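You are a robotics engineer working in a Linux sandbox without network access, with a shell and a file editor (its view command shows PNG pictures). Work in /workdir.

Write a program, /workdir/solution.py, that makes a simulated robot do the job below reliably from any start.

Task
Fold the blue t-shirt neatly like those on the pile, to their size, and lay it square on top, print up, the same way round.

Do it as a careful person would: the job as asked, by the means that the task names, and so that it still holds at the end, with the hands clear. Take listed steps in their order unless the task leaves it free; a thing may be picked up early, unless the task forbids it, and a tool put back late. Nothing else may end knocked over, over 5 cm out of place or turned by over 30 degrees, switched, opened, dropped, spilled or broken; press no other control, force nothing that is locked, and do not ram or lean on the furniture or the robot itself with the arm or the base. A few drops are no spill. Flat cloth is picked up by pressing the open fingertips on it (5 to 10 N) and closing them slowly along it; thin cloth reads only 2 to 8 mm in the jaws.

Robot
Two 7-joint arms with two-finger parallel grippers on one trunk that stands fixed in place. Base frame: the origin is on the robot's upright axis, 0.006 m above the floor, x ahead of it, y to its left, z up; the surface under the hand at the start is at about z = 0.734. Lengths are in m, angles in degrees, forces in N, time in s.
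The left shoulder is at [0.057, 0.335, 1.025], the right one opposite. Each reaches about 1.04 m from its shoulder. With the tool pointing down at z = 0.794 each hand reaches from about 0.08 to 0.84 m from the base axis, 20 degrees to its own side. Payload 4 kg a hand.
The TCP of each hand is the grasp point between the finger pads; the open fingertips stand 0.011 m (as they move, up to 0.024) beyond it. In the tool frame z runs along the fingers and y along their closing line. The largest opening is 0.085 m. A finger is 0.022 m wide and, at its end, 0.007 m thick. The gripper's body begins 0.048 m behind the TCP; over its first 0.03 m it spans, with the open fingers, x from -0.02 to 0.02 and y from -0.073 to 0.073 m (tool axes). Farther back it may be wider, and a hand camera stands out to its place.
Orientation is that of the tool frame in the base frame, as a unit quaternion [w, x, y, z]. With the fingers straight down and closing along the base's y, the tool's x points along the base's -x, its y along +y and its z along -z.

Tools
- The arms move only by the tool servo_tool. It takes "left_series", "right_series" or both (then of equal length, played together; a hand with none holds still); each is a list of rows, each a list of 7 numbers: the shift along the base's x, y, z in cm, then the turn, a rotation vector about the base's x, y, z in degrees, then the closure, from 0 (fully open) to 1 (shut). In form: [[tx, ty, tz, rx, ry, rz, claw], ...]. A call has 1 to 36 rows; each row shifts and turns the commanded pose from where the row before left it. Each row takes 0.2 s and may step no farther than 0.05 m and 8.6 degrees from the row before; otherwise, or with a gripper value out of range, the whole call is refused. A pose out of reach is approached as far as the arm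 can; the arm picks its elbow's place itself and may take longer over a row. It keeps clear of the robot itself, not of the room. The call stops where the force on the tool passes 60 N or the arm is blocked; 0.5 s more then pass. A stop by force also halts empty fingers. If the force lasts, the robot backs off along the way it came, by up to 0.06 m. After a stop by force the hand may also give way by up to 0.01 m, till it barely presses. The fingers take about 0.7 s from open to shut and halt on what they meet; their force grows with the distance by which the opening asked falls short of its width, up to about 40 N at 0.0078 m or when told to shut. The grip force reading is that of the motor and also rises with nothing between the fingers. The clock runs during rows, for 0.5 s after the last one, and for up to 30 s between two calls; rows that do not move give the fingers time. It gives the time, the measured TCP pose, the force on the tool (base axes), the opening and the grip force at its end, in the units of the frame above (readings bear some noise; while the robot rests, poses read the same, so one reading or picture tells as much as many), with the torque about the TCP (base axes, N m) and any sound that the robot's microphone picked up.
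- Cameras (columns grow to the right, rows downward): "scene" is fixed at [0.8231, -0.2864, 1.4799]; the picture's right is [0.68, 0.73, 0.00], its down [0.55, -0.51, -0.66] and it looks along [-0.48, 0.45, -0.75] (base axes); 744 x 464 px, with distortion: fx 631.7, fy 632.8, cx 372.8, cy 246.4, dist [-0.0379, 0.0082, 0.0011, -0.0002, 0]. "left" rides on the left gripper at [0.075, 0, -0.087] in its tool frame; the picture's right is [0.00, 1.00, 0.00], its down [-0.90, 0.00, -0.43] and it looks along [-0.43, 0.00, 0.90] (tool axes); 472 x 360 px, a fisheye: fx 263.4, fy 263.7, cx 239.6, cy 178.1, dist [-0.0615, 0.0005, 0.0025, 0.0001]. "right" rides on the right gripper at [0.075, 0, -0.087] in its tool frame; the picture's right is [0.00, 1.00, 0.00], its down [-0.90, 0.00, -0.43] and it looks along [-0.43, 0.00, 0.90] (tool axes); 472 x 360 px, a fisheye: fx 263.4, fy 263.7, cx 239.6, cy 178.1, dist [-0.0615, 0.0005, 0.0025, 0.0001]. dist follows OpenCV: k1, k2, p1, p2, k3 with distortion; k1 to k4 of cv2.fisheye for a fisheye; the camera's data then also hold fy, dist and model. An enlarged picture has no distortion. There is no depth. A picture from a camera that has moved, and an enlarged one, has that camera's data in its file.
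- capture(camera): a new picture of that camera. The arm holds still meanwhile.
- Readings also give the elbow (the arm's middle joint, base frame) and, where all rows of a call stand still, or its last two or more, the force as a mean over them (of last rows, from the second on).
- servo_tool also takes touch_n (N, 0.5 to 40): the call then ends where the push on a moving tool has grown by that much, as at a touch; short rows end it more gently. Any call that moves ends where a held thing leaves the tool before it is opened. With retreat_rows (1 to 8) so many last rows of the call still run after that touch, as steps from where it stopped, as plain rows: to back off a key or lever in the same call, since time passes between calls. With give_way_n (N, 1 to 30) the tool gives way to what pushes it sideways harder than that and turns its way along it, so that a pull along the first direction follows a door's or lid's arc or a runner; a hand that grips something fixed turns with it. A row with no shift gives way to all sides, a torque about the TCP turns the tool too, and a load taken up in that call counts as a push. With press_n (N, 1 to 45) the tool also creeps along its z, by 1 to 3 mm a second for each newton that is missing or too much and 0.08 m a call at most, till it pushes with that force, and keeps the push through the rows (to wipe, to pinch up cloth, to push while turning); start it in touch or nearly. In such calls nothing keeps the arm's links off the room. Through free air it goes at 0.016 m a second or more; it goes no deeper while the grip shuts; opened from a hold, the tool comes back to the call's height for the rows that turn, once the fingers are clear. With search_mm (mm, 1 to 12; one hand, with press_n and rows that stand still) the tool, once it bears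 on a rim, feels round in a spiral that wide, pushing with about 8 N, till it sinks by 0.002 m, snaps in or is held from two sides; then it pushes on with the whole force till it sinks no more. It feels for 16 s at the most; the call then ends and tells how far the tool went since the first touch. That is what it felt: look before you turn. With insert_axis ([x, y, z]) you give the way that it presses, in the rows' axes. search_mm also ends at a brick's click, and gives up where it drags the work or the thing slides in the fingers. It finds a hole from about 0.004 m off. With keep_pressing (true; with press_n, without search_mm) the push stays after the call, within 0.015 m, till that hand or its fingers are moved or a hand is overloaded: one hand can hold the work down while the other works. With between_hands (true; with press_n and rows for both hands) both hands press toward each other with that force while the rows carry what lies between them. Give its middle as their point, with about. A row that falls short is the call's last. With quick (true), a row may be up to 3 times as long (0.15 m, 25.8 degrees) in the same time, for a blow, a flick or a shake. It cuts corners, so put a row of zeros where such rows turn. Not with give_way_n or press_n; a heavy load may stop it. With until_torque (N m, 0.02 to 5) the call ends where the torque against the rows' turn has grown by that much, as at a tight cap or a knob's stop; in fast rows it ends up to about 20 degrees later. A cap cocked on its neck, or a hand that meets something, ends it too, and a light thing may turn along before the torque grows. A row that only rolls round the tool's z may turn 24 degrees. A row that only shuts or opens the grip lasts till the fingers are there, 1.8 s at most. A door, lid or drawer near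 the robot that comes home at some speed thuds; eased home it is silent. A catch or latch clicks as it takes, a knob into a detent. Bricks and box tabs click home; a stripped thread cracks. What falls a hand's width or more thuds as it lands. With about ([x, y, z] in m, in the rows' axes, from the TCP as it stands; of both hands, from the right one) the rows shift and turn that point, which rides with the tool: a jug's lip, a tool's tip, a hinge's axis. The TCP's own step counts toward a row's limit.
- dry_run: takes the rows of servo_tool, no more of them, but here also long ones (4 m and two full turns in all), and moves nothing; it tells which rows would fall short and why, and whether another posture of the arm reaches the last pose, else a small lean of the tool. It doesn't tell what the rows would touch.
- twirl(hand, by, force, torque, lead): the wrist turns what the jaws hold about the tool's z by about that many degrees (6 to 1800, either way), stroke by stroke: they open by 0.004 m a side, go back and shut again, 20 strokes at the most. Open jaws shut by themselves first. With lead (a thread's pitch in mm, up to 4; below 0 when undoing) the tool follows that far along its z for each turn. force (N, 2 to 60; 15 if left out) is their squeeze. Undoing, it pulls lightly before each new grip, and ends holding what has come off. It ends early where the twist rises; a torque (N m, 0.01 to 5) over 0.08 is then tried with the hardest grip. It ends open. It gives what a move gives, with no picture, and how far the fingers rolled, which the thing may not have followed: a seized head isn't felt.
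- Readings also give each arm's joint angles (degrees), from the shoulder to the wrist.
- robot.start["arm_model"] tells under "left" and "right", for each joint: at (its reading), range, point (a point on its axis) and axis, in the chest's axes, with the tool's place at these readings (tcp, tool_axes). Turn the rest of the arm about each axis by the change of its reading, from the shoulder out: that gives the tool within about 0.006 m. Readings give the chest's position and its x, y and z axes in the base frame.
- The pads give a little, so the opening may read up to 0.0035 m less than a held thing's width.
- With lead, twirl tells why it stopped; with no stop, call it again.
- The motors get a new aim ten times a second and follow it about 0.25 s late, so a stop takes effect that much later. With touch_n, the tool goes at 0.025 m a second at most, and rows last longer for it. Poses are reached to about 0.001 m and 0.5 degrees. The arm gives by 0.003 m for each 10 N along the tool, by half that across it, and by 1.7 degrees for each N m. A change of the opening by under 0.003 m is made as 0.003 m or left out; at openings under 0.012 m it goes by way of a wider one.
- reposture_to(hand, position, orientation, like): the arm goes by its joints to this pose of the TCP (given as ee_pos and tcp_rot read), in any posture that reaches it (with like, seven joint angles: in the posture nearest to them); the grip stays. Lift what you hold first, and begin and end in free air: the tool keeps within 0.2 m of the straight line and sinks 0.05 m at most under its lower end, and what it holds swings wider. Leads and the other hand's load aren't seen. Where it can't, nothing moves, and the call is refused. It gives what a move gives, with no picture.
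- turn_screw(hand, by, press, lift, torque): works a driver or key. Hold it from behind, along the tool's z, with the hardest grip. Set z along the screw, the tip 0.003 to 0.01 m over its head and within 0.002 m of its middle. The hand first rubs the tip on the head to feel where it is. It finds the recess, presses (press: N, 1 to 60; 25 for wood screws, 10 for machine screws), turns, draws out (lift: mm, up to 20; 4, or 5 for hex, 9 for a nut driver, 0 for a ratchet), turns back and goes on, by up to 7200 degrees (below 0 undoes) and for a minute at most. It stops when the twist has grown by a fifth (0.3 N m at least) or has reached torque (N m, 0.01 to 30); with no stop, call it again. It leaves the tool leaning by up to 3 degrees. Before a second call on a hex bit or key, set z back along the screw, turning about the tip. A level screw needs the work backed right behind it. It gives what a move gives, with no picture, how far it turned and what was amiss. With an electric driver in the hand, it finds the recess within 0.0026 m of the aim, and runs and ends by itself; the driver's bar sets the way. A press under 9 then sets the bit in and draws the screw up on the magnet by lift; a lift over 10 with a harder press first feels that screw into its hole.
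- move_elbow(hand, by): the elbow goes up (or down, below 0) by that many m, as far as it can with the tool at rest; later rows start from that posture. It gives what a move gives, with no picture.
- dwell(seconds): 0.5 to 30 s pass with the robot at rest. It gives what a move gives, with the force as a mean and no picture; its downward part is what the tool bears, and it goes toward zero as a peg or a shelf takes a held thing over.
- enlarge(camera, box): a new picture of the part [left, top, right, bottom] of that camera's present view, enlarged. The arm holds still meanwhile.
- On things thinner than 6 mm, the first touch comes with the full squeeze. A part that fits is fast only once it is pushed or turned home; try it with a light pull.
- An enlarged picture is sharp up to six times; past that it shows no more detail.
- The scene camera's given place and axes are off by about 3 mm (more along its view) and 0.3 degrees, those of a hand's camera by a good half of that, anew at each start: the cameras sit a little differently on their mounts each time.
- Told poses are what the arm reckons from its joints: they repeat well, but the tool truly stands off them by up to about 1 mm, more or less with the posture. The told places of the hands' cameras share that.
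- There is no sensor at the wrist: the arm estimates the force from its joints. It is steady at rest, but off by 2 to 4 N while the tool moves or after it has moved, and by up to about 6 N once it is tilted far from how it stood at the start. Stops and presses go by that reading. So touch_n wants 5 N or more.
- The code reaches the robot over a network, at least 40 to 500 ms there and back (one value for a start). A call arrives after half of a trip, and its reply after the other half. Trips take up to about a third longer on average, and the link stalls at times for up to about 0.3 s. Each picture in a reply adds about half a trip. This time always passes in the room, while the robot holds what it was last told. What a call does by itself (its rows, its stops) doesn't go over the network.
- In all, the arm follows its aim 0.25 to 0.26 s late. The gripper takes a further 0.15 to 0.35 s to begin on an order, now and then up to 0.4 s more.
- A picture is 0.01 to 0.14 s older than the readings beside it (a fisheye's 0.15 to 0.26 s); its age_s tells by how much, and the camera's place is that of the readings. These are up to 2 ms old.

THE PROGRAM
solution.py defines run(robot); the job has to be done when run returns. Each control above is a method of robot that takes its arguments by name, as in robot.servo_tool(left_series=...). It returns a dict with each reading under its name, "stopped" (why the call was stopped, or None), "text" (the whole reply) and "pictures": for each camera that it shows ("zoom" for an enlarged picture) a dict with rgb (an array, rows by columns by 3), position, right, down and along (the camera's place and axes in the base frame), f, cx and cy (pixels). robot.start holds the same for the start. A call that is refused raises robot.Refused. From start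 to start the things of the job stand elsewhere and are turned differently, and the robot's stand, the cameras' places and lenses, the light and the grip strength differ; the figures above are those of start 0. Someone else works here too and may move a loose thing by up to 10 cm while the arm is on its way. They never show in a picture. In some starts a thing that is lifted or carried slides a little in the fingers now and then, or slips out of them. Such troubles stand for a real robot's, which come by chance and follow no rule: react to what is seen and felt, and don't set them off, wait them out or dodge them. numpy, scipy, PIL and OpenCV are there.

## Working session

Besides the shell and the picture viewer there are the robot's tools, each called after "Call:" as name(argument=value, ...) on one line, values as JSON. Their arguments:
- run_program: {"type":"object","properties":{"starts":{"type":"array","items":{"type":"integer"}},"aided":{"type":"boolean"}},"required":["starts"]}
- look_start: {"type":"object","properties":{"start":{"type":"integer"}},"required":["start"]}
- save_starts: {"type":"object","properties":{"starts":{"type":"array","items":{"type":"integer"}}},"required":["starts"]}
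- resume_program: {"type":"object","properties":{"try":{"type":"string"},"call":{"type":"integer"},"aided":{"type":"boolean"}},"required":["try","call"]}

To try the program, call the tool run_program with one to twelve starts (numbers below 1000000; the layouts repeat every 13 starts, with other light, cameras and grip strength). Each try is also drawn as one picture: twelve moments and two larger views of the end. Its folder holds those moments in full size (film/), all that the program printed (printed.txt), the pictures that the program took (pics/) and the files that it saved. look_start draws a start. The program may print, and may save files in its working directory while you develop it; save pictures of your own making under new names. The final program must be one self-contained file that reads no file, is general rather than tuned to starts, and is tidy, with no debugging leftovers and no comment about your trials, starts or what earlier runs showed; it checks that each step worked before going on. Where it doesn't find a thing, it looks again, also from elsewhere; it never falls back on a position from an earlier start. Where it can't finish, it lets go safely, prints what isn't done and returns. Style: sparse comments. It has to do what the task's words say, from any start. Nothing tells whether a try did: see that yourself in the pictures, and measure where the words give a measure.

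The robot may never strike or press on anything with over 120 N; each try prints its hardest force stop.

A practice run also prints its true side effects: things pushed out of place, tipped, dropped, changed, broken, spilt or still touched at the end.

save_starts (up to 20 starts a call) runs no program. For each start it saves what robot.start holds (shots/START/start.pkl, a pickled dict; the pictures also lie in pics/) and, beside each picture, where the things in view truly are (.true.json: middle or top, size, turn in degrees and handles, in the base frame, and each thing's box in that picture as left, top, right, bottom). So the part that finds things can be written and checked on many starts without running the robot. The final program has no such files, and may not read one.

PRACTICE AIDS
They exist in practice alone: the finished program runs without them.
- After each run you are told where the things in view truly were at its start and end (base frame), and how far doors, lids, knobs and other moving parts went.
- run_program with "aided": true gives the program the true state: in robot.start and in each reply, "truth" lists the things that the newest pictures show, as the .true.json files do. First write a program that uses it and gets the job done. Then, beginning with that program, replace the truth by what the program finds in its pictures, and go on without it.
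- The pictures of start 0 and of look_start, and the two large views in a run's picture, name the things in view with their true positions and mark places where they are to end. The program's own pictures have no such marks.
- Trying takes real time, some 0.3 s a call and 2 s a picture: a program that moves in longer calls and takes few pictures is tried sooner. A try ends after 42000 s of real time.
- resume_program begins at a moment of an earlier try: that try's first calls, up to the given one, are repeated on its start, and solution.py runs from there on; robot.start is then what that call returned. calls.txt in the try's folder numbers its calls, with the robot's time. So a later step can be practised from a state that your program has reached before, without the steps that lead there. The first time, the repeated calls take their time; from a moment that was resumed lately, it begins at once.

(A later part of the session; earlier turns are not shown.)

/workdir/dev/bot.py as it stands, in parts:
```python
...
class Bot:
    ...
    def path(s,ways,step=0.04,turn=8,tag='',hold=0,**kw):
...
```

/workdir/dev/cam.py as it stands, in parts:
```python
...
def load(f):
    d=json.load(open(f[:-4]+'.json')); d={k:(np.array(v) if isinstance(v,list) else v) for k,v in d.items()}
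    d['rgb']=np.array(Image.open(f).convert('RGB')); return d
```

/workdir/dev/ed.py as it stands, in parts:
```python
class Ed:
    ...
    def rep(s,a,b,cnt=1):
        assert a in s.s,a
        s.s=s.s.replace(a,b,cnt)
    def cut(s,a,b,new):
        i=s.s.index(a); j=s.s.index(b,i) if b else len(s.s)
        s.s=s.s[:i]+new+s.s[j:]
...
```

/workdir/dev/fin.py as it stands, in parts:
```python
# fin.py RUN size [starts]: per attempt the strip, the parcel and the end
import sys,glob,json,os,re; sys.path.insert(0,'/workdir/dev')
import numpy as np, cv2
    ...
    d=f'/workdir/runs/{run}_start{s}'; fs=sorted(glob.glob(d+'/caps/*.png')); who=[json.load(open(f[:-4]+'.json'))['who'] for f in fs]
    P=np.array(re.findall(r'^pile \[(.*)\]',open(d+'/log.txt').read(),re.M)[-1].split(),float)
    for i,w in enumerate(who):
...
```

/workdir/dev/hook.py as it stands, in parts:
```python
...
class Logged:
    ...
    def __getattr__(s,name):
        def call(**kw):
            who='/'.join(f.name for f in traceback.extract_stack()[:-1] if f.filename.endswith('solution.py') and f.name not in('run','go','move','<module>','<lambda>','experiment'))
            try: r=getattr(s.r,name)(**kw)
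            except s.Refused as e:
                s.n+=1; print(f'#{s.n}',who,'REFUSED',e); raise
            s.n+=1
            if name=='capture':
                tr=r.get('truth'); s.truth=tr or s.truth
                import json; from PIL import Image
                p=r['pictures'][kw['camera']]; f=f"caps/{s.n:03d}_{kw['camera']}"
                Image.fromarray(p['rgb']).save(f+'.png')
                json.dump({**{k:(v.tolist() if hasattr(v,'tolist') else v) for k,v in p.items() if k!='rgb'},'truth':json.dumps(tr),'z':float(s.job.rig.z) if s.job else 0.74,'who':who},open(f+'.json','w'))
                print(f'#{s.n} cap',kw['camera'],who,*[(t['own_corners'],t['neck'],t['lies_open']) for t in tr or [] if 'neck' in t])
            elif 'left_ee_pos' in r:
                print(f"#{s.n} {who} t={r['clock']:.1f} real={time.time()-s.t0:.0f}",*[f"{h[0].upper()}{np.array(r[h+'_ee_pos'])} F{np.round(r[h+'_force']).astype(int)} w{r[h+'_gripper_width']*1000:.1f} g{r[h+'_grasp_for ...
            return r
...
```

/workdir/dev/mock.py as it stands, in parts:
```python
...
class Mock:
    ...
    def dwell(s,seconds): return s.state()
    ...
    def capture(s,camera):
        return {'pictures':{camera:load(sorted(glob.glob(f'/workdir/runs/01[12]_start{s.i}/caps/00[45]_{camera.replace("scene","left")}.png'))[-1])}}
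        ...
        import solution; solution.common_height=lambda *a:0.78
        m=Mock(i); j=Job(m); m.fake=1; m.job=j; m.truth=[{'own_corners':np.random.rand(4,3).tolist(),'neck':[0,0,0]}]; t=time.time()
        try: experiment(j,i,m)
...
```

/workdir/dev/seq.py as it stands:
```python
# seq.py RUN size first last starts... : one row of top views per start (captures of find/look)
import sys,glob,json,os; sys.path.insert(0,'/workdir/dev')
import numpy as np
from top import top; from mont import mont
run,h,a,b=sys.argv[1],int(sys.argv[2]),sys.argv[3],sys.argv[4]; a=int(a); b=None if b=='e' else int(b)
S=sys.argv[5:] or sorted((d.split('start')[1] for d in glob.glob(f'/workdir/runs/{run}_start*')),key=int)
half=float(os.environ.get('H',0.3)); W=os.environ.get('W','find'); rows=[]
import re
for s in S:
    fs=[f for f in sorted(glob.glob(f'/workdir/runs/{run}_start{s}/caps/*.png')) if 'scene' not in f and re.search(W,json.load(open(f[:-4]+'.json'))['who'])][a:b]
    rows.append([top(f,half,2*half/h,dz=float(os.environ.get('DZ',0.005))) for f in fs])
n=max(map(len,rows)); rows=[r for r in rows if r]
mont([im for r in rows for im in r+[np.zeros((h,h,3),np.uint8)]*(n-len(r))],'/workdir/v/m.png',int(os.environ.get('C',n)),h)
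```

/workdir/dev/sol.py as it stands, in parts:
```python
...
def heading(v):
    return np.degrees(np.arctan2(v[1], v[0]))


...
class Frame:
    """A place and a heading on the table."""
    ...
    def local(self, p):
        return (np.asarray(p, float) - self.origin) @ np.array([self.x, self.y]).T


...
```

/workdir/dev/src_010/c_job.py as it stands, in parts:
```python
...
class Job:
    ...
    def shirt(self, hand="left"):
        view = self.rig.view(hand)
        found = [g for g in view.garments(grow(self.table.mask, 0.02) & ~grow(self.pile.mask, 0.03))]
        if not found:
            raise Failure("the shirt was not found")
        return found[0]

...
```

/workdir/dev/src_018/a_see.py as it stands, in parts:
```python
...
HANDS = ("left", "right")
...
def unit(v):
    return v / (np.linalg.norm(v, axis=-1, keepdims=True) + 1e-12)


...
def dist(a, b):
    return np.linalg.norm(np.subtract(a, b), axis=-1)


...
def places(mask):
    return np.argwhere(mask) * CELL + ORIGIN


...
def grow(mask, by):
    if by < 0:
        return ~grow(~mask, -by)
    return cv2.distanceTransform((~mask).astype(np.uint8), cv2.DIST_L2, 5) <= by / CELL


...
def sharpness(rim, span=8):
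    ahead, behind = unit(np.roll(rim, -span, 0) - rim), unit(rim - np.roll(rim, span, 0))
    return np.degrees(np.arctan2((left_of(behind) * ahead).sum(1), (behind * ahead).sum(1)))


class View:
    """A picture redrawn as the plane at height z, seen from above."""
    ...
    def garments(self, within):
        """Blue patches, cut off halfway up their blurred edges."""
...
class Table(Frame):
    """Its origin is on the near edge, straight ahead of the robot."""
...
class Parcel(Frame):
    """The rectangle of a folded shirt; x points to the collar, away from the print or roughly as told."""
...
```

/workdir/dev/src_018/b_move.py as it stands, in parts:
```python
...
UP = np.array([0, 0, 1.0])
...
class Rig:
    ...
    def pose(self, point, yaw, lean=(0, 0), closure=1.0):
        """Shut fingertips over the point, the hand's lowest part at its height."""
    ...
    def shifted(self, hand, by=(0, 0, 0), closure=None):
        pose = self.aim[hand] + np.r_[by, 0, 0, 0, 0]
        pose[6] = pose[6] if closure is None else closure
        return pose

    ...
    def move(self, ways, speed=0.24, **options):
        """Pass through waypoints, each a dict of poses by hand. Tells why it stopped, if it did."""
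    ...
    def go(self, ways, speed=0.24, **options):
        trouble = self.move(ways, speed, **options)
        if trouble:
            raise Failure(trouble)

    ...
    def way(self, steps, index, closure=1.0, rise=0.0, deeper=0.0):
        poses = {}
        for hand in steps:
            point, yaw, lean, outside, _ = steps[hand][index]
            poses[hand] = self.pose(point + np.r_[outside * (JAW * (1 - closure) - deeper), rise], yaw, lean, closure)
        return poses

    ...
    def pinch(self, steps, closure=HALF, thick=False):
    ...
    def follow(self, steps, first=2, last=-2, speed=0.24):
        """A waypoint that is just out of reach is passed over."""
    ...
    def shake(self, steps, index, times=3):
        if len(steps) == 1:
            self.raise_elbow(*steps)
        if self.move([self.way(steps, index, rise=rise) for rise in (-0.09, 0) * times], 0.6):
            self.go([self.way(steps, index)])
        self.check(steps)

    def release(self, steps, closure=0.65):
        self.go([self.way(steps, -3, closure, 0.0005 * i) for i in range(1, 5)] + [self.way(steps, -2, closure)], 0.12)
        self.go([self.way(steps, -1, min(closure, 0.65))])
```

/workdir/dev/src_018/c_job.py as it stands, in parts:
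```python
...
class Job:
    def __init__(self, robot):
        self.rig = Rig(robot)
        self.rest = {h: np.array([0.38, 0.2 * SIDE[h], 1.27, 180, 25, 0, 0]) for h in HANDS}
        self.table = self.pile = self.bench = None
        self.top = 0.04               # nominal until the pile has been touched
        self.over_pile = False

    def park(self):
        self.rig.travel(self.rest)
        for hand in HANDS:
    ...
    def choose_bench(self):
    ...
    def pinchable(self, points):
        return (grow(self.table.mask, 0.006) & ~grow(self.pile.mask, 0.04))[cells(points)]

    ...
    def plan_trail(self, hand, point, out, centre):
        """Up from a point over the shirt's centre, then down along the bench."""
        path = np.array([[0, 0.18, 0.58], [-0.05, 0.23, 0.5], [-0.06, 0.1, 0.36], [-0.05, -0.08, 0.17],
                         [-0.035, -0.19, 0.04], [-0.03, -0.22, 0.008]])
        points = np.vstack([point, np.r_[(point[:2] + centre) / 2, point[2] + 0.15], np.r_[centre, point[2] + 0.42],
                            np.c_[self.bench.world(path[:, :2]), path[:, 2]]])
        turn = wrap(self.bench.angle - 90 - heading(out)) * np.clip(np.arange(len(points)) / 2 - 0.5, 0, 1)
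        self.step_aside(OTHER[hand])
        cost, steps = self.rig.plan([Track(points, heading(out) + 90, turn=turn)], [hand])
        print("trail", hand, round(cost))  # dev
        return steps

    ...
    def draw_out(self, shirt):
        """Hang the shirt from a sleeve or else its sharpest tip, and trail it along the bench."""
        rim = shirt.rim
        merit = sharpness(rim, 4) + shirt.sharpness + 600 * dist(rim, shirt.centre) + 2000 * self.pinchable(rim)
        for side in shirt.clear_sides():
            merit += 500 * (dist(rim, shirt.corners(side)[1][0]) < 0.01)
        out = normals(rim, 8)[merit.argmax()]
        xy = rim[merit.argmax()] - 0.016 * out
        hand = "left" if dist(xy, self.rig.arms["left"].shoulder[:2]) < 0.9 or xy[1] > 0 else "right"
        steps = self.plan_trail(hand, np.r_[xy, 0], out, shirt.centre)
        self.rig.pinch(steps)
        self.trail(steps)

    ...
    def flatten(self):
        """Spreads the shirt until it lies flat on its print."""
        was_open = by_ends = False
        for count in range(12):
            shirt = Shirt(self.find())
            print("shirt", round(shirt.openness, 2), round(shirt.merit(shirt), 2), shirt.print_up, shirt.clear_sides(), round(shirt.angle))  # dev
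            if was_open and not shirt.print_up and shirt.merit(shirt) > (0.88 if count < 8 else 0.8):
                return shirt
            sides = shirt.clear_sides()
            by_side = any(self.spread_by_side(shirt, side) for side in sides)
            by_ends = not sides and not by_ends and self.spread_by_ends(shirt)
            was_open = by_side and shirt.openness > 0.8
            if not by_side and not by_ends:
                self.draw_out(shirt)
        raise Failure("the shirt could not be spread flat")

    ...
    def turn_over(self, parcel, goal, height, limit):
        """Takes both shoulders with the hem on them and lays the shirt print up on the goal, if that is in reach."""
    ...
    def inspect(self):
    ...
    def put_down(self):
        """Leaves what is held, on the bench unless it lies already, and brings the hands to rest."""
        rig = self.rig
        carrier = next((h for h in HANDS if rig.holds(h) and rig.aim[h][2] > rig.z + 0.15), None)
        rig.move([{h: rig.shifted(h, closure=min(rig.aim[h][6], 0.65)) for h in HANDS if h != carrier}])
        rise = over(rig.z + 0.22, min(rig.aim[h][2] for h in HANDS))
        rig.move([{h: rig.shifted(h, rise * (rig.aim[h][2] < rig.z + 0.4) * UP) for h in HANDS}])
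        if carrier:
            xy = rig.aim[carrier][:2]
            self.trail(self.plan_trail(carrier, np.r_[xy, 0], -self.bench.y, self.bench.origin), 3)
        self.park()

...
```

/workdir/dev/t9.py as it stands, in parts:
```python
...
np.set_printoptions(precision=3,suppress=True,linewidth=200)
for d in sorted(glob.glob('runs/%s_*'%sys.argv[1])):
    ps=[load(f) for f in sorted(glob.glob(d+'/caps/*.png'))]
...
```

View /workdir/v/m.png

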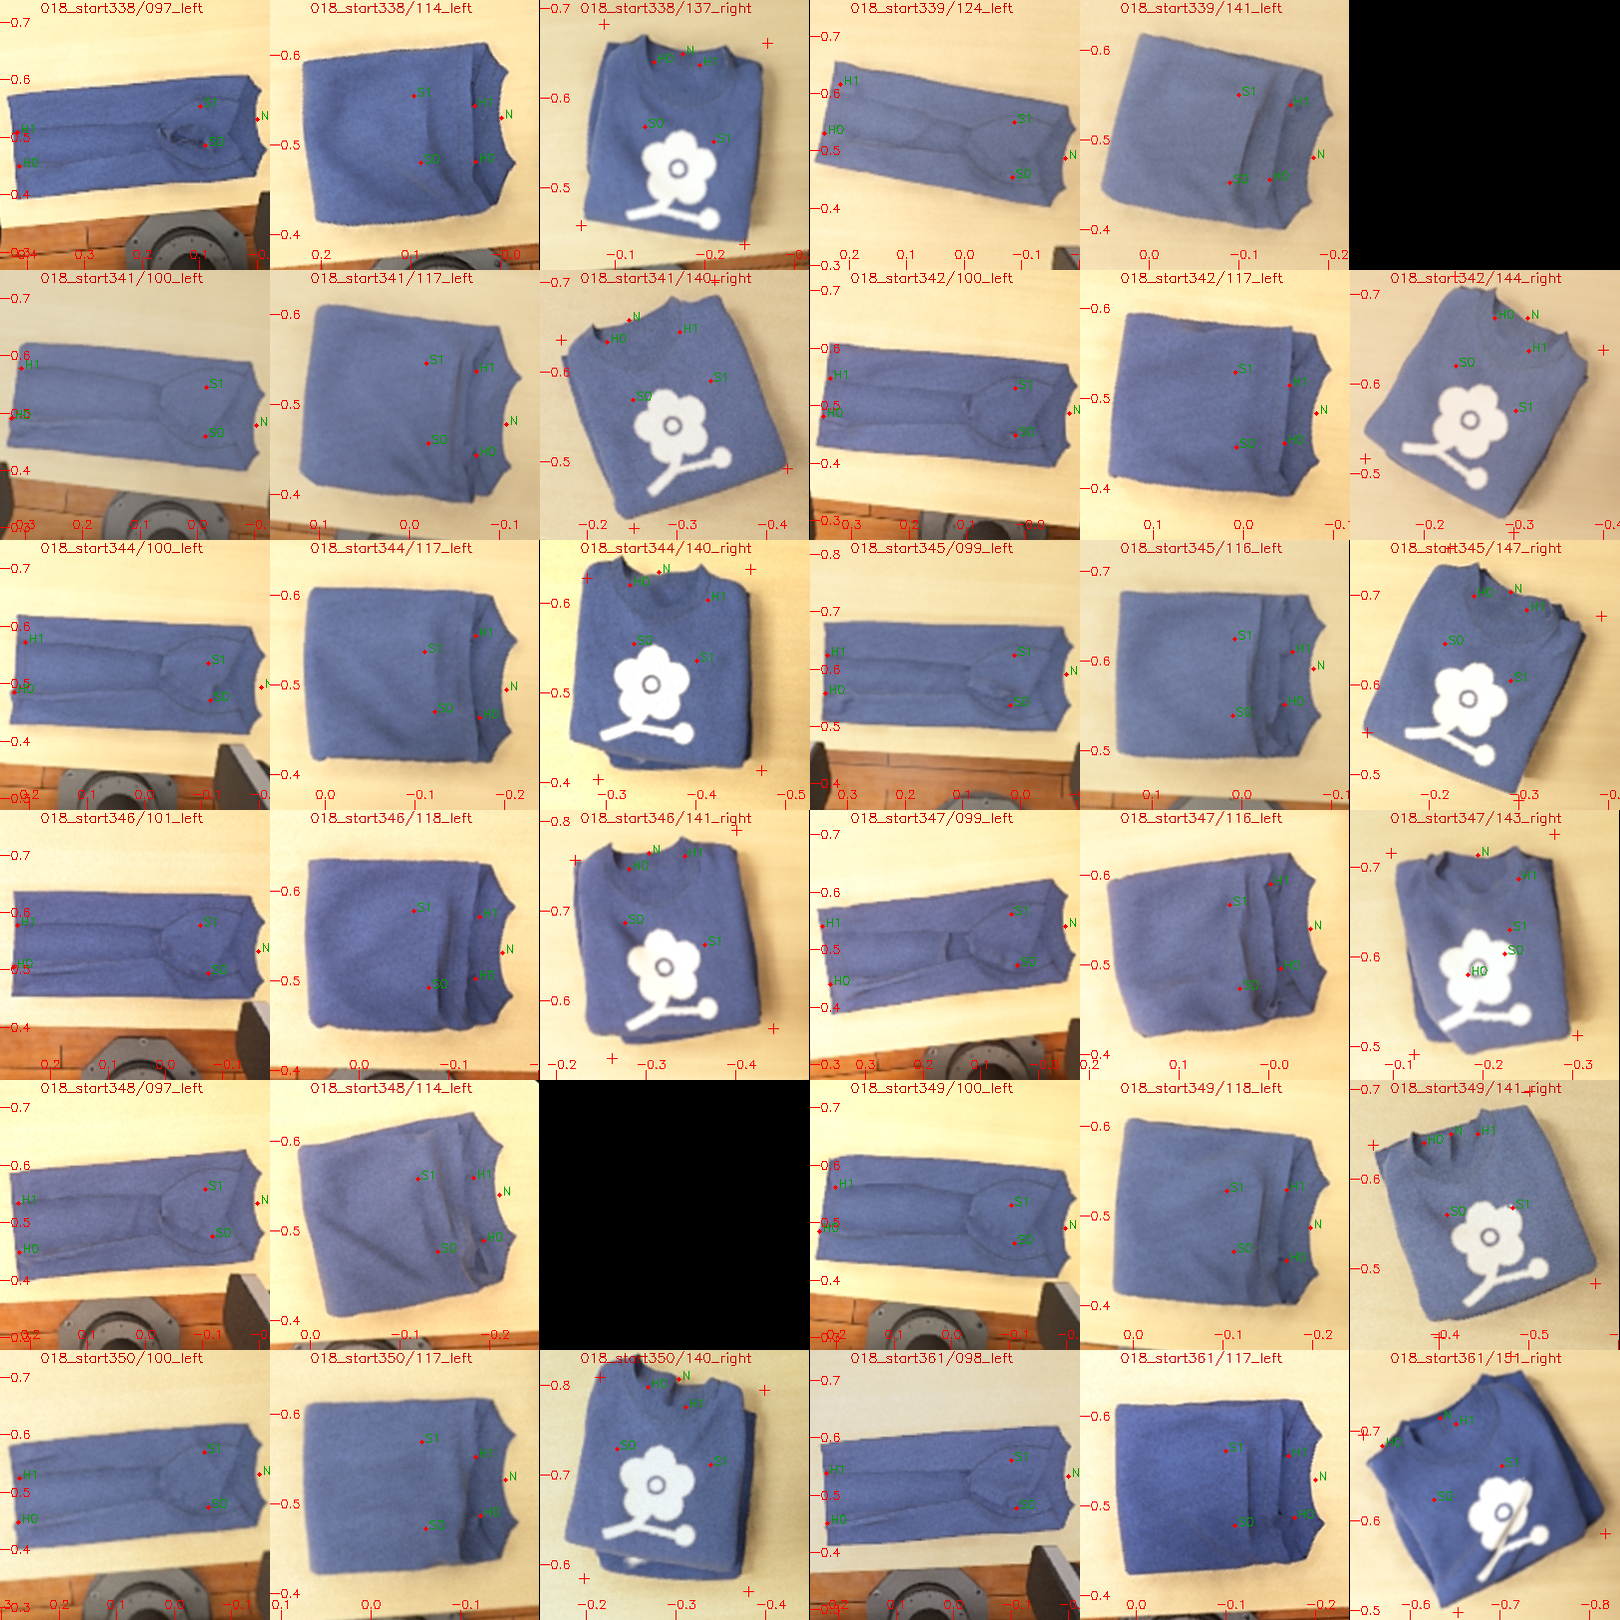

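```bash
cd /workdir && cat > dev/t8.py <<'EOF'
# true corners of each inspected lay in the pile's frame
import sys,glob,json,re; sys.path.insert(0,'/workdir/dev')
import numpy as np
from sol import *
np.set_printoptions(precision=3,suppress=True,linewidth=200)
mm=lambda a:str((1000*np.array(a)).round().astype(int).tolist()).replace(' ','')
for d in sorted(glob.glob('runs/%s_*'%sys.argv[1])):
    js=[(f,json.load(open(f))) for f in sorted(glob.glob(d+'/caps/*.json'))]; T=None
    L=re.findall(r'^laid (.*)',open(d+'/log.txt').read(),re.M)
    for f,j in js:
        tr=json.loads(j['truth']) or []
        T=next((t for t in tr if 'yaw' in t),T)
        if 'inspect' in j['who'] or (j['who']=='view' and not L):
            t=[t for t in tr if 'neck' in t][0]
            F=Frame(T['centre'][:2],T['yaw']+90); C=F.local(np.array(t['corners'])[:,:2]); C=C[np.argsort(heading(C.T))]
            print(d[-3:],f[-14:-11],'mid',mm(F.local(t['centre'][:2])),'N',mm(F.local(t['neck'][:2])),'H',mm(F.local(np.array(t['own_corners'])[:2,:2])),'corners',mm(C),'h',mm(t['top_z']-T['foot_top_z'][1]),t['lies_open'],L[0] if L else '')
            if L: L=L[1:]+['']
print(t)
EOF
python3 dev/t8.py 018; for s in 344 350 345 347; do grep -A40 "^stack" runs/018_start$s/log.txt | grep "^pinch\|follow\|release\|park" | head -12| cut -c1-200 | sed 's/attempt.stack.turn_over.//; s/real=[0-9]*//'; echo; done
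```

```text
338 137 mid [-13,-1] N [91,-3] H [[78,29],[80,-22]] corners [[-107,-89],[88,-87],[96,84],[-103,89]] h 38 0.26 [ 0.007  0.947 -2.    -0.006 -0.01 ]
339 160 mid [-12,9] N [99,3] H [[75,38],[83,-45]] corners [[-112,-74],[83,-85],[95,88],[-102,101]] h 33 0.27 
341 140 mid [-7,4] N [106,12] H [[92,43],[73,-36]] corners [[-104,-93],[94,-87],[95,99],[-101,95]] h 34 0.29 [ 0.013  0.958 -2.     0.01   0.01 ]
342 144 mid [-6,8] N [105,1] H [[89,33],[73,-17]] corners [[-101,-74],[92,-80],[106,85],[-90,104]] h 40 0.27 [ 0.017  0.968 -4.     0.008  0.006]
344 140 mid [4,15] N [115,11] H [[101,45],[81,-41]] corners [[-105,-69],[85,-89],[124,92],[-67,117]] h 33 0.28 [ 0.029  0.952 -7.     0.018  0.03 ]
345 147 mid [-13,10] N [98,10] H [[76,46],[86,-14]] corners [[-104,-81],[83,-81],[85,98],[-113,96]] h 38 0.26 [ 0.014  0.95   0.    -0.002  0.004]
346 141 mid [-1,11] N [106,14] H [[92,39],[95,-25]] corners [[-103,-77],[95,-86],[112,95],[-82,99]] h 41 0.27 [ 0.021  0.942 -3.     0.008  0.014]
347 143 mid [-20,-8] N [97,-3] H [[-34,22],[67,-45]] corners [[-101,-78],[88,-66],[98,87],[-113,31]] h 56 0.23 [ 0.007  0.954 -3.     0.004  0.01 ]
348 145 mid [8,227] N [57,158] H [[118,311],[122,239]] corners [[125,178],[110,357],[-84,294],[-37,130]] h 19 0.28 
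349 141 mid [-3,2] N [97,7] H [[98,38],[87,-21]] corners [[-93,-99],[99,-85],[105,94],[-91,96]] h 36 0.28 [0.011 0.959 0.    0.006 0.002]
350 140 mid [11,19] N [118,7] H [[106,41],[87,-3]] corners [[-90,-67],[111,-62],[126,90],[-70,119]] h 34 0.26 [ 0.029  0.95  -5.     0.028  0.024]
361 151 mid [-13,33] N [85,20] H [[93,92],[70,10]] corners [[-109,-46],[74,-67],[95,127],[-90,132]] h 37 0.27 [ 0.018  0.809 -3.     0.004  0.   ]
{'name': 'blue t-shirt', 'centre': [0.625, -0.675, 0.792], 'corners': [[0.508, -0.632, 0.795], [0.586, -0.793, 0.788], [0.752, -0.714, 0.785], [0.667, -0.538, 0.762]], 'top_z': 0.82, 'own_corners': [[0.684, -0.569, 0.794], [0.708, -0.651, 0.789], [0.624, -0.627, 0.795], [0.662, -0.703, 0.795]], 'lies_open': 0.27, 'neck': [0.715, -0.634, 0.791]}
pinch 0 l off -1.1 lean 1 w 8.8 g 31
pinch 0 r off -0.4 lean -0 w 7.7 g 11
#132 follow t=332.2  L[ 0.375 -0.304  1.031] F[ 2 -2  2] w7.7 g37 q-17,16 R[ 0.395 -0.459  1.03 ] F[-1  1  2] w6.6 g8 q18,-63 e-0.35 
#133 follow t=336.4  L[ 0.561 -0.294  0.831] F[-2 -2  4] w8.0 g37 q-13,24 R[ 0.585 -0.448  0.831] F[ 0  2 -1] w6.6 g8 q15,-69 e-0.36 
#134 release t=339.2  L[ 0.622 -0.289  0.835] F[1 0 0] w26.9 g0 q-10,25 R[ 0.648 -0.445  0.834] F[-2  0  0] w26.9 g0 q15,-71 e-0.37 
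#135 release t=341.2  L[ 0.621 -0.288  0.96 ] F[ 2 -1  0] w30.1 g0 q-12,26 R[ 0.647 -0.444  0.97 ] F[0 0 1] w30.1 g0 q16,-71 e-0.36 
#136 park/travel t=345.0  L[0.491 0.08  1.27 ] F[ 0 -3  0] w84.7 g0 q0,-34 R[ 0.5   -0.252  1.271] F[ 0  0 -1] w85.1 g0 q-4,-13 e-0.33 
#141 attempt/inspect/park/travel t=354.3  L[0.489 0.079 1.271] F[ 1 -3  1] w84.7 g0 q-3,-35 R[ 0.499 -0.25   1.272] F[ 1  1 -1] w85.1 g0 q-4,-13 e-0.33 

pinch 0 l off -2.8 lean 1 w 11.2 g 32
pinch 0 r off -2.5 lean -0 w 7.6 g 19
#132 follow t=342.6  L[ 0.549 -0.211  1.007] F[ 0 -1 -1] w9.2 g29 q-17,38 R[ 0.548 -0.362  1.01 ] F[-1  2 -1] w5.9 g15 q9,-84 e-0.34 
#133 follow t=346.0  L[ 0.732 -0.224  0.814] F[-2  0  1] w9.2 g29 q-9,37 R[ 0.735 -0.375  0.811] F[-2  0 -2] w5.9 g14 q10,-86 e-0.34 
#134 release t=348.9  L[ 0.793 -0.227  0.821] F[-3  0  2] w27.1 g0 q-4,33 R[ 0.796 -0.379  0.813] F[-1  1 -1] w27.1 g0 q10,-86 e-0.35 
#135 release t=350.6  L[ 0.792 -0.227  0.944] F[-3  1  1] w30.0 g0 q-5,37 R[ 0.793 -0.379  0.951] F[-2  1 -1] w30.0 g0 q10,-86 e-0.34 
#136 park/travel t=354.5  L[0.49  0.079 1.268] F[ 0  1 -1] w85.1 g0 q2,-35 R[ 0.5   -0.25   1.269] F[-1  2 -1] w85.1 g0 q-10,-14 e-0.33 
#141 attempt/inspect/park/travel t=364.8  L[0.49  0.081 1.27 ] F[-2  1 -1] w85.1 g0 q3,-35 R[ 0.5   -0.25   1.269] F[-2  1 -1] w85.1 g0 q-9,-14 e-0.33 
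#145 put_down/park/travel t=369.6  L[0.49  0.081 1.27 ] F[-2  1 -1] w85.1 g0 q3,-35 R[ 0.5  -0.25  1.27] F[-2  1 -1] w85.1 g0 q-9,-14 e-0.33 
pinch 0 r off 0.7 lean 2 w 5.3 g 4

pinch 0 l off 0.0 lean 0 w 16.0 g 7
pinch 0.004 l off -1.1 lean 0 w 2.7 g 35
pinch 0.009 l off -2.0 lean 0 w 4.1 g 35
pinch 0 r off -0.5 lean -0 w 6.8 g 27
#139 follow t=385.1  L[ 0.515 -0.137  1.02 ] F[ 0 -2  2] w3.6 g35 q-47,50 R[ 0.463 -0.276  1.02 ] F[ 1 -1  0] w6.5 g25 q30,-104 e-0.28 
#140 follow t=388.7  L[ 0.686 -0.218  0.817] F[-1 -1  4] w3.6 g34 q-36,53 R[ 0.646 -0.355  0.815] F[-1 -2  2] w6.5 g25 q27,-97 e-0.30 
#141 release t=391.2  L[ 0.742 -0.241  0.823] F[-1 -2  2] w27.5 g0 q-33,52 R[ 0.704 -0.381  0.817] F[ 0 -1  0] w27.5 g0 q26,-99 e-0.34 
#142 release t=393.2  L[ 0.742 -0.241  0.95 ] F[-1 -1  3] w30.4 g0 q-36,54 R[ 0.701 -0.38   0.955] F[ 0 -1  0] w30.4 g0 q27,-100 e-0.33 
#143 park/travel t=397.3  L[0.489 0.127 1.27 ] F[-1 -3  1] w84.8 g0 q-14,-37 R[ 0.502 -0.203  1.269] F[ 0 -1  1] w85.2 g0 q7,-20 e-0.32 
#148 attempt/inspect/park/travel t=407.1  L[0.489 0.13  1.27 ] F[ 0 -2  1] w84.8 g0 q-14,-37 R[ 0.501 -0.203  1.269] F[ 0 -1 -1] w85.2 g0 q8,-20 e-0.32 
#152 put_down/park/travel t=412.8  L[0.489 0.128 1.27 ] F[-2 -1  0] w84.8 g0 q-14,-37 R[ 0.501 -0.203  1.269] F[ 0 -1 -1] w85.2 g0 q8,-20 e-0.32 

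pinch 0 l off -1.6 lean 0 w 12.7 g 4
pinch 0.004 l off -3.8 lean 0 w 7.3 g 10
pinch 0 r off 0.3 lean -0 w 6.0 g 24
#135 follow t=337.3  L[ 0.466 -0.143  1.026] F[-1  3  1] w4.5 g30 q-14,25 R[ 0.492 -0.29   1.027] F[0 2 0] w4.7 g20 q18,-78 e-0.29 
#136 follow t=340.8  L[ 0.659 -0.123  0.822] F[1 2 1] w4.5 g31 q-13,39 R[ 0.686 -0.267  0.823] F[-4  0  2] w5.3 g22 q16,-82 e-0.28 
#137 release t=342.9  L[ 0.72  -0.115  0.829] F[0 3 0] w27.2 g0 q-10,40 R[ 0.746 -0.259  0.822] F[-2  1  1] w27.2 g0 q16,-83 e-0.27 
#138 release t=344.6  L[ 0.718 -0.115  0.961] F[-2  1 -1] w30.5 g0 q-9,39 R[ 0.744 -0.259  0.963] F[-1  1  0] w30.0 g0 q17,-83 e-0.28 
#139 park/travel t=348.0  L[0.49  0.173 1.27 ] F[ 1  1 -1] w85.3 g0 q4,-23 R[ 0.499 -0.158  1.27 ] F[0 2 0] w85.3 g0 q2,-27 e-0.30 
#144 attempt/inspect/park/travel t=356.8  L[0.489 0.172 1.27 ] F[0 3 0] w85.3 g0 q2,-24 R[ 0.5   -0.158  1.27 ] F[0 1 1] w85.3 g0 q2,-27 e-0.30 
```

```bash
cd /workdir && cat dev/e7.py | head -30; grep -n "stack" runs/018_start350/log.txt | cut -c1-90 | head -12; sed -n 119,126p runs/018_start350/calls.txt | cut -c1-120;  grep "stack\|^pinch\|^ right" runs/018_start361/log.txt | cut -c1-190 | tail -18; W='flatten' C=7 H=0.3 python3 dev/seq.py 018 230 6 e 345 350
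```

```text
def experiment(job,n,robot):
    rig=job.rig
    job.rest = {h: np.array([0.45, 0.2 * SIDE[h], 1.2, 180, 0, 0, 0.6]) for h in HANDS}
    for hand in sorted(HANDS, key=lambda h: SIDE[h] * rig.aim[h][1]): rig.reposture(hand, job.rest[hand])
    def gap():
        B=[]
        for h in HANDS:
            p,R,P,_=rig.arms[h].forward(np.radians(rig.state[h+'_joint angles'])); B.append(np.vstack([p+HAND_BALLS[:,:3]@R.T]+[a+t*(b-a) for a,b in((P[5],P[3]),(P[3],P[1])) for t in(0,.33,.66)]))
        G=dist(B[0][:,None],B[1][None])-RADII-RADII[:,None]; return round(G.min(),3),np.unravel_index(G.argmin(),G.shape)
    for name,L,R,d in [('cam-body',[0.45,0.13,0.95,90,0,0,.6],[0.45,-0.1,0.95,90,0,0,.6],[0,-0.13,0]),
                       ('back-back',[0.45,0.13,0.95,260,0,0,.6],[0.45,-0.1,0.95,100,0,0,.6],[0,-0.15,0]),
                       ('parcel',[0.42,-0.12,0.85,180,8,8,.6],[0.68,-0.12,0.85,180,0,8,.6],[0.15,0,0]),
                       ('parcel skew',[0.42,-0.12,0.85,155,8,3,.6],[0.68,-0.12,0.85,180,0,8,.6],[0.15,0,0])]:
        rig.move([{'left':np.array(L,float),'right':np.array(R,float)}],0.4)
        for h in HANDS: rig.raise_elbow(h)
        rows=[[*(np.array(d)*100/30).tolist(),0,0,0,.6]]*30
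        print(name,robot.dry_run(left_series=rows)['text'][:300],file=robot.out)
        t=rig.move([{'left':rig.shifted('left',d)}],0.025)
        print(name,t,round(dist(rig.state['left_ee_pos'],rig.state['right_ee_pos']),3),gap(),rig.state['left_force'],file=robot.out)
        rig.move([{'left':np.array(L,float)}]); job.park()
148:#118 attempt/stack/locate_pile/parcel_at/step_aside/travel t=312.2 real=4407 L[0.551 0
149:#119 attempt/stack/locate_pile/parcel_at/look/travel t=314.8 real=4409 L[0.551 0.551 1
150:#120 attempt/stack/locate_pile/parcel_at/look t=316.0 real=4410 e-0.35 
151:#121 cap right attempt/stack/locate_pile/parcel_at/look/view ([[0.487, -0.122, 0.745],
153:#122 attempt/stack/park/travel t=319.3 real=4412 L[0.491 0.083 1.27 ] F[0 0 0] w84.8 g
154:stack 36 0.07643313100540675
155:#123 attempt/stack/turn_over/pinch/travel t=322.6 real=4415 L[ 0.454 -0.133  0.853] F[
156:#124 attempt/stack/turn_over/pinch t=323.4 real=4416 R[ 0.601 -0.126  0.998] F[ 0  1 -
157:#125 attempt/stack/turn_over/pinch/seize/close_on t=324.9 real=4431 L[ 0.453 -0.132  0
158:#126 attempt/stack/turn_over/pinch/seize/close_on t=326.4 real=4475 L[ 0.454 -0.134  0
159:#127 attempt/stack/turn_over/pinch/seize/close_on t=329.7 real=4589 L[ 0.454 -0.093  0
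161:#128 attempt/stack/turn_over/pinch t=331.0 real=4637 L[ 0.448 -0.09   0.766] F[ 1  1 1
119 314.8 s servo_tool
120 316.0 s dwell
121 316.1 s capture
122 319.3 s servo_tool
123 322.6 s servo_tool
124 323.4 s servo_tool
125 324.9 s servo_tool
126 326.4 s servo_tool
#132 attempt/stack/turn_over/follow t=374.9 real=5228 L[ 0.398 -0.424  0.983] F[-1  1 -2] w7.6 g25 q-24,-8 R[ 0.472 -0.563  0.987] F[-1 -2  0] w6.7 g22 q23,-23 e-0.38 
#133 attempt/stack/turn_over/follow t=378.7 real=5387 L[ 0.569 -0.337  0.784] F[-1  0  2] w7.6 g25 q-24,5 R[ 0.649 -0.47   0.782] F[ 1 -3  2] w6.7 g23 q22,-45 e-0.34 
#134 attempt/stack/turn_over/release t=381.2 real=5478 L[ 0.624 -0.305  0.787] F[0 1 0] w27.5 g0 q-22,9 R[ 0.705 -0.439  0.784] F[-2  0 -2] w26.9 g0 q22,-50 e-0.35 
#135 attempt/stack/turn_over/release t=383.4 real=5507 L[ 0.623 -0.305  0.919] F[-1  1 -1] w30.9 g0 q-22,10 R[ 0.702 -0.44   0.922] F[0 0 0] w30.0 g0 q22,-48 e-0.35 
#136 attempt/stack/turn_over/park/travel t=387.6 real=5510 L[0.491 0.08  1.27 ] F[ 0  1 -1] w85.3 g0 q-10,-37 R[ 0.5   -0.25   1.271] F[ 2 -3 -1] w85.3 g0 q9,-13 e-0.33 
#137 attempt/stack/parcel_at/step_aside/travel t=390.2 real=5512 L[0.551 0.551 1.249] F[ 0  1 -1] w85.3 g0 q14,35 R[ 0.5   -0.25   1.271] F[0 0 1] w85.3 g0 q9,-13 e-0.33 
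#138 attempt/stack/parcel_at/look/travel t=393.1 real=5514 L[0.55  0.551 1.251] F[ 1  0 -2] w85.3 g0 q14,35 R[ 0.502 -0.426  1.054] F[ 1 -1  0] w85.3 g0 q20,5 e-0.33 
#139 attempt/stack/parcel_at/look t=394.6 real=5515 e-0.33 
#140 cap right attempt/stack/parcel_at/look/view ([[0.628, -0.352, 0.758], [0.644, -0.413, 0.748], [0.551, -0.382, 0.751], [0.582, -0.461, 0.755]], [0.641, -0.387, 0.758], 0.26)
 right 205(-4,9) 205(-5,11) 205(-3,6) 205(-1,2) 208(1,-1) 208(2,-4) 208(3,-5) 208(6,-10) 208(10,-15)
#141 attempt/stack/pull_onto_pile/pinch/travel t=397.8 real=5518 L[0.551 0.551 1.251] F[ 0  1 -1] w85.3 g0 q14,35 R[ 0.6   -0.512  0.907] F[ 1 -2 -2] w55.2 g0 q10,53 e-0.43 
#142 attempt/stack/pull_onto_pile/pinch/seize/close_on t=399.8 real=5530 R[ 0.6   -0.513  0.77 ] F[0 0 0] w55.2 g0 q7,57 e-0.46 
#143 attempt/stack/pull_onto_pile/pinch/seize/close_on t=401.6 real=5579 R[ 0.601 -0.515  0.766] F[-2 -3  6] w56.5 g2 q8,57 e-0.45 
#144 attempt/stack/pull_onto_pile/pinch/seize/close_on t=403.7 real=5657 R[ 0.591 -0.491  0.77 ] F[ 2 -6 14] w6.7 g26 q7,56 e-0.44 
pinch 0 r off -1.9 lean 0 w 6.7 g 26
#145 attempt/stack/pull_onto_pile/follow t=408.5 real=5826 R[ 0.667 -0.73   0.818] F[-1  0  1] w6.3 g26 q13,63 e-0.53 
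#146 attempt/stack/pull_onto_pile/release t=411.2 real=5903 R[ 0.683 -0.763  0.822] F[0 1 0] w27.5 g0 q13,64 e-0.53 
#147 attempt/stack/pull_onto_pile/release t=414.0 real=5938 R[ 0.681 -0.762  0.957] F[2 0 1] w30.4 g0 q14,63 e-0.51 
```

View /workdir/v/m.png

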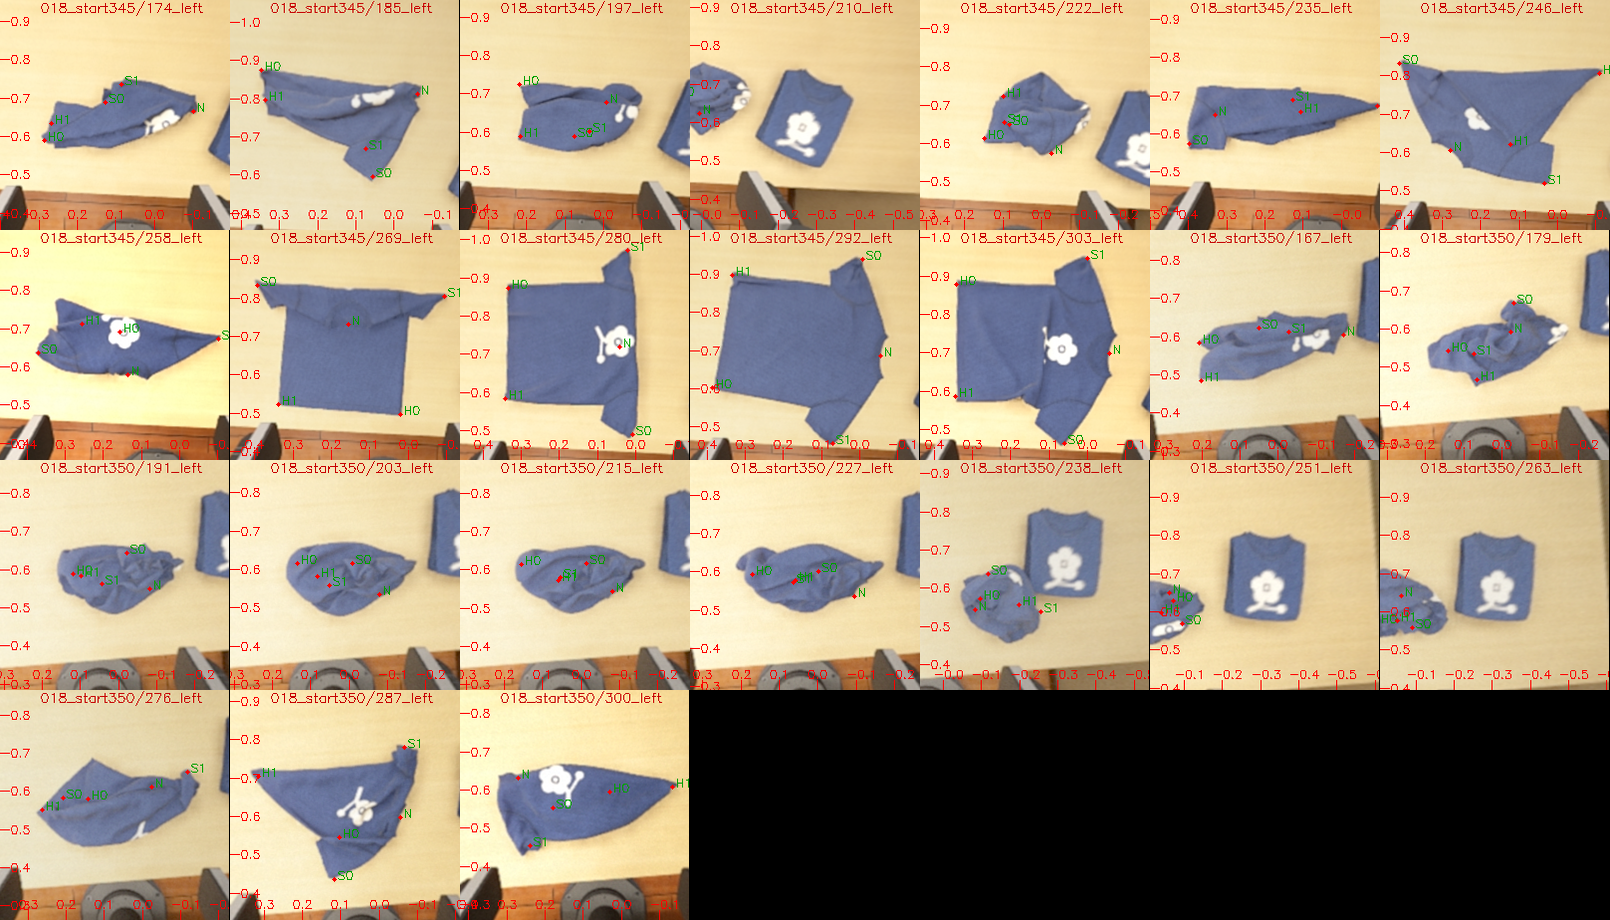

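```bash
cd /workdir && cat > /tmp/ed4.py <<'EOF'
from ed import Ed
with Ed('c_job.py') as e:
    e.rep('''        self.over_pile = False

    def park''','''        self.over_pile = False
        self.downhill = np.zeros(2)   # points to the part of the shirt that last hung lowest

    def park''')
    e.rep('''        self.over_pile = False
        self.rig.shake(steps, 4)''','''        self.over_pile, self.downhill = False, self.bench.y
        self.rig.shake(steps, 4)''')
    e.rep('''"""Hang the shirt from a sleeve or else its sharpest tip, and trail it along the bench."""
        rim = shirt.rim
        merit = sharpness(rim, 4) + shirt.sharpness + 600 * dist(rim, shirt.centre) + 2000 * self.pinchable(rim)
''','''"""Hang the shirt from a sleeve or else a sharp tip that hung low, and trail it along the bench."""
        rim = shirt.rim
        merit = sharpness(rim, 4) + shirt.sharpness + 600 * dist(rim, shirt.centre) + 1000 * rim @ self.downhill
        merit += 5000 * self.pinchable(rim)
''')
    e.rep('merit += 500 * (dist','merit += 1000 * (dist')
    e.rep('''        rig.pinch(steps)
        rig.follow(steps, 2, 6, 0.3)''','''        self.downhill = -frame.x
        rig.pinch(steps)
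        rig.follow(steps, 2, 6, 0.3)''')
    e.rep('range(12)','range(16)'); e.rep('count < 8','count < 10')
    e.rep('~grow(self.pile.mask, 0.04))','~grow(self.pile.mask, 0.028))')
    e.rep('[-0.035, -0.19, 0.04], [-0.03, -0.22, 0.008]','[-0.035, -0.18, 0.04], [-0.03, -0.21, 0.008]')
with Ed('b_move.py') as e:
    e.cut('        self.go([self.way(steps, -1, min(closure, 0.65))])',None,'''        self.part(self.way(steps, -1, min(closure, 0.65)))

    def part(self, poses):
        """Go to the poses, spread a little apart."""
        middle = np.mean([pose[:2] for pose in poses.values()], 0)
        self.move([{h: np.r_[pose[:2] + 0.03 * unit(pose[:2] - middle), pose[2:]] for h, pose in poses.items()}])
''')
with Ed('c_job.py') as e:
    e.rep('rig.move([{h: rig.shifted(h, rise * (rig.aim[h][2] < rig.z + 0.4) * UP) for h in HANDS}])','rig.part({h: rig.shifted(h, rise * (rig.aim[h][2] < rig.z + 0.4) * UP) for h in HANDS})')
EOF
PYTHONPATH=dev python3 /tmp/ed4.py
cat > dev/common.py <<'EOF'
def restore(job,d,upto):
    """state of a job from the pictures of an earlier try; returns the last parcel"""
    import glob,re; from cam import load
    d='/workdir/runs/'+d; ps=[load(f) for f in sorted(glob.glob(d+'/caps/*.png')) if int(f.split('/')[-1][:3])<=upto]
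    rig=job.rig; rig.z=ps[-1]['z']; job.table=rig.table=Table([View(p,0.74) for p in ps[:2]])
    P=np.array(re.findall(r'^pile \[(.*)\]',open(d+'/log.txt').read(),re.M)[-1].split(),float); job.top=P[0]
    def get(p,dz,c,r=None): return Parcel(min(View(p,p['z']+dz).garments(grow(job.table.mask,0.02)),key=lambda g:dist(places(g).mean(0),c)),r)
    job.pile=get([p for p in ps if 'locate_pile' in p['who']][-1],job.top-0.012,P[1:3])
    park=job.park; job.park=lambda:None; job.choose_bench(); job.park=park
    p=[p for p in ps if 'parcel_at' in p['who'] and 'locate_pile' not in p['who']][-1]
    return get(p,0.012,p['position'][:2],job.table.angle-90 if 'fold_in_half' in p['who'] else job.pile.angle)
def spy(rig,names,cams=('left','right','scene')):
    for name in names:
        def wrapped(*a,f=getattr(rig,name),**k):
            r=f(*a,**k); rig.robot.dwell(seconds=0.5)
            for c in cams: rig.robot.capture(camera=c)
            return r
        setattr(rig,name,wrapped)
EOF
cat > dev/e8.py <<'EOF'
def experiment(job,n,robot):
    P=restore(job,'018_start350',122); spy(job.rig,['seize','follow'])
    job.turn_over(P,job.pile,job.top,280); job.inspect()
EOF
./build.sh dev/e8.py
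```

```text
(no output)
```

Call:
resume_program(try="018_start350", call=122, aided=true)

```text
start 350: the program ran to its end; ended at 373 s after 35 calls; force stops 0; side effects: none; picture: runs/019_start350/film.png
truly, at the start (base frame, m): blue t-shirt middle [0.623, -0.055, 0.758], its own corners (two of the hem, then the upper outer ends) [[0.64, -0.062, 0.733], [0.609, -0.003, 0.733], [0.589, 0.034, 0.737], [0.686, -0.131, 0.733]], the middle of its top edge [0.628, 0.06, 0.734], 24% lying open; folded blue t-shirt middle [0.688, -0.302, 0.763], turned -94.0 degrees; folded blue t-shirt middle [0.698, -0.304, 0.742], turned -97.0 degrees
truly, at the end (base frame, m): blue t-shirt middle [0.694, -0.29, 0.786], its own corners (two of the hem, then the upper outer ends) [[0.787, -0.275, 0.79], [0.777, -0.321, 0.789], [0.727, -0.24, 0.783], [0.709, -0.342, 0.788]], the middle of its top edge [0.797, -0.299, 0.775], 26% lying open
Failure('the shirt is not square on the pile')
```

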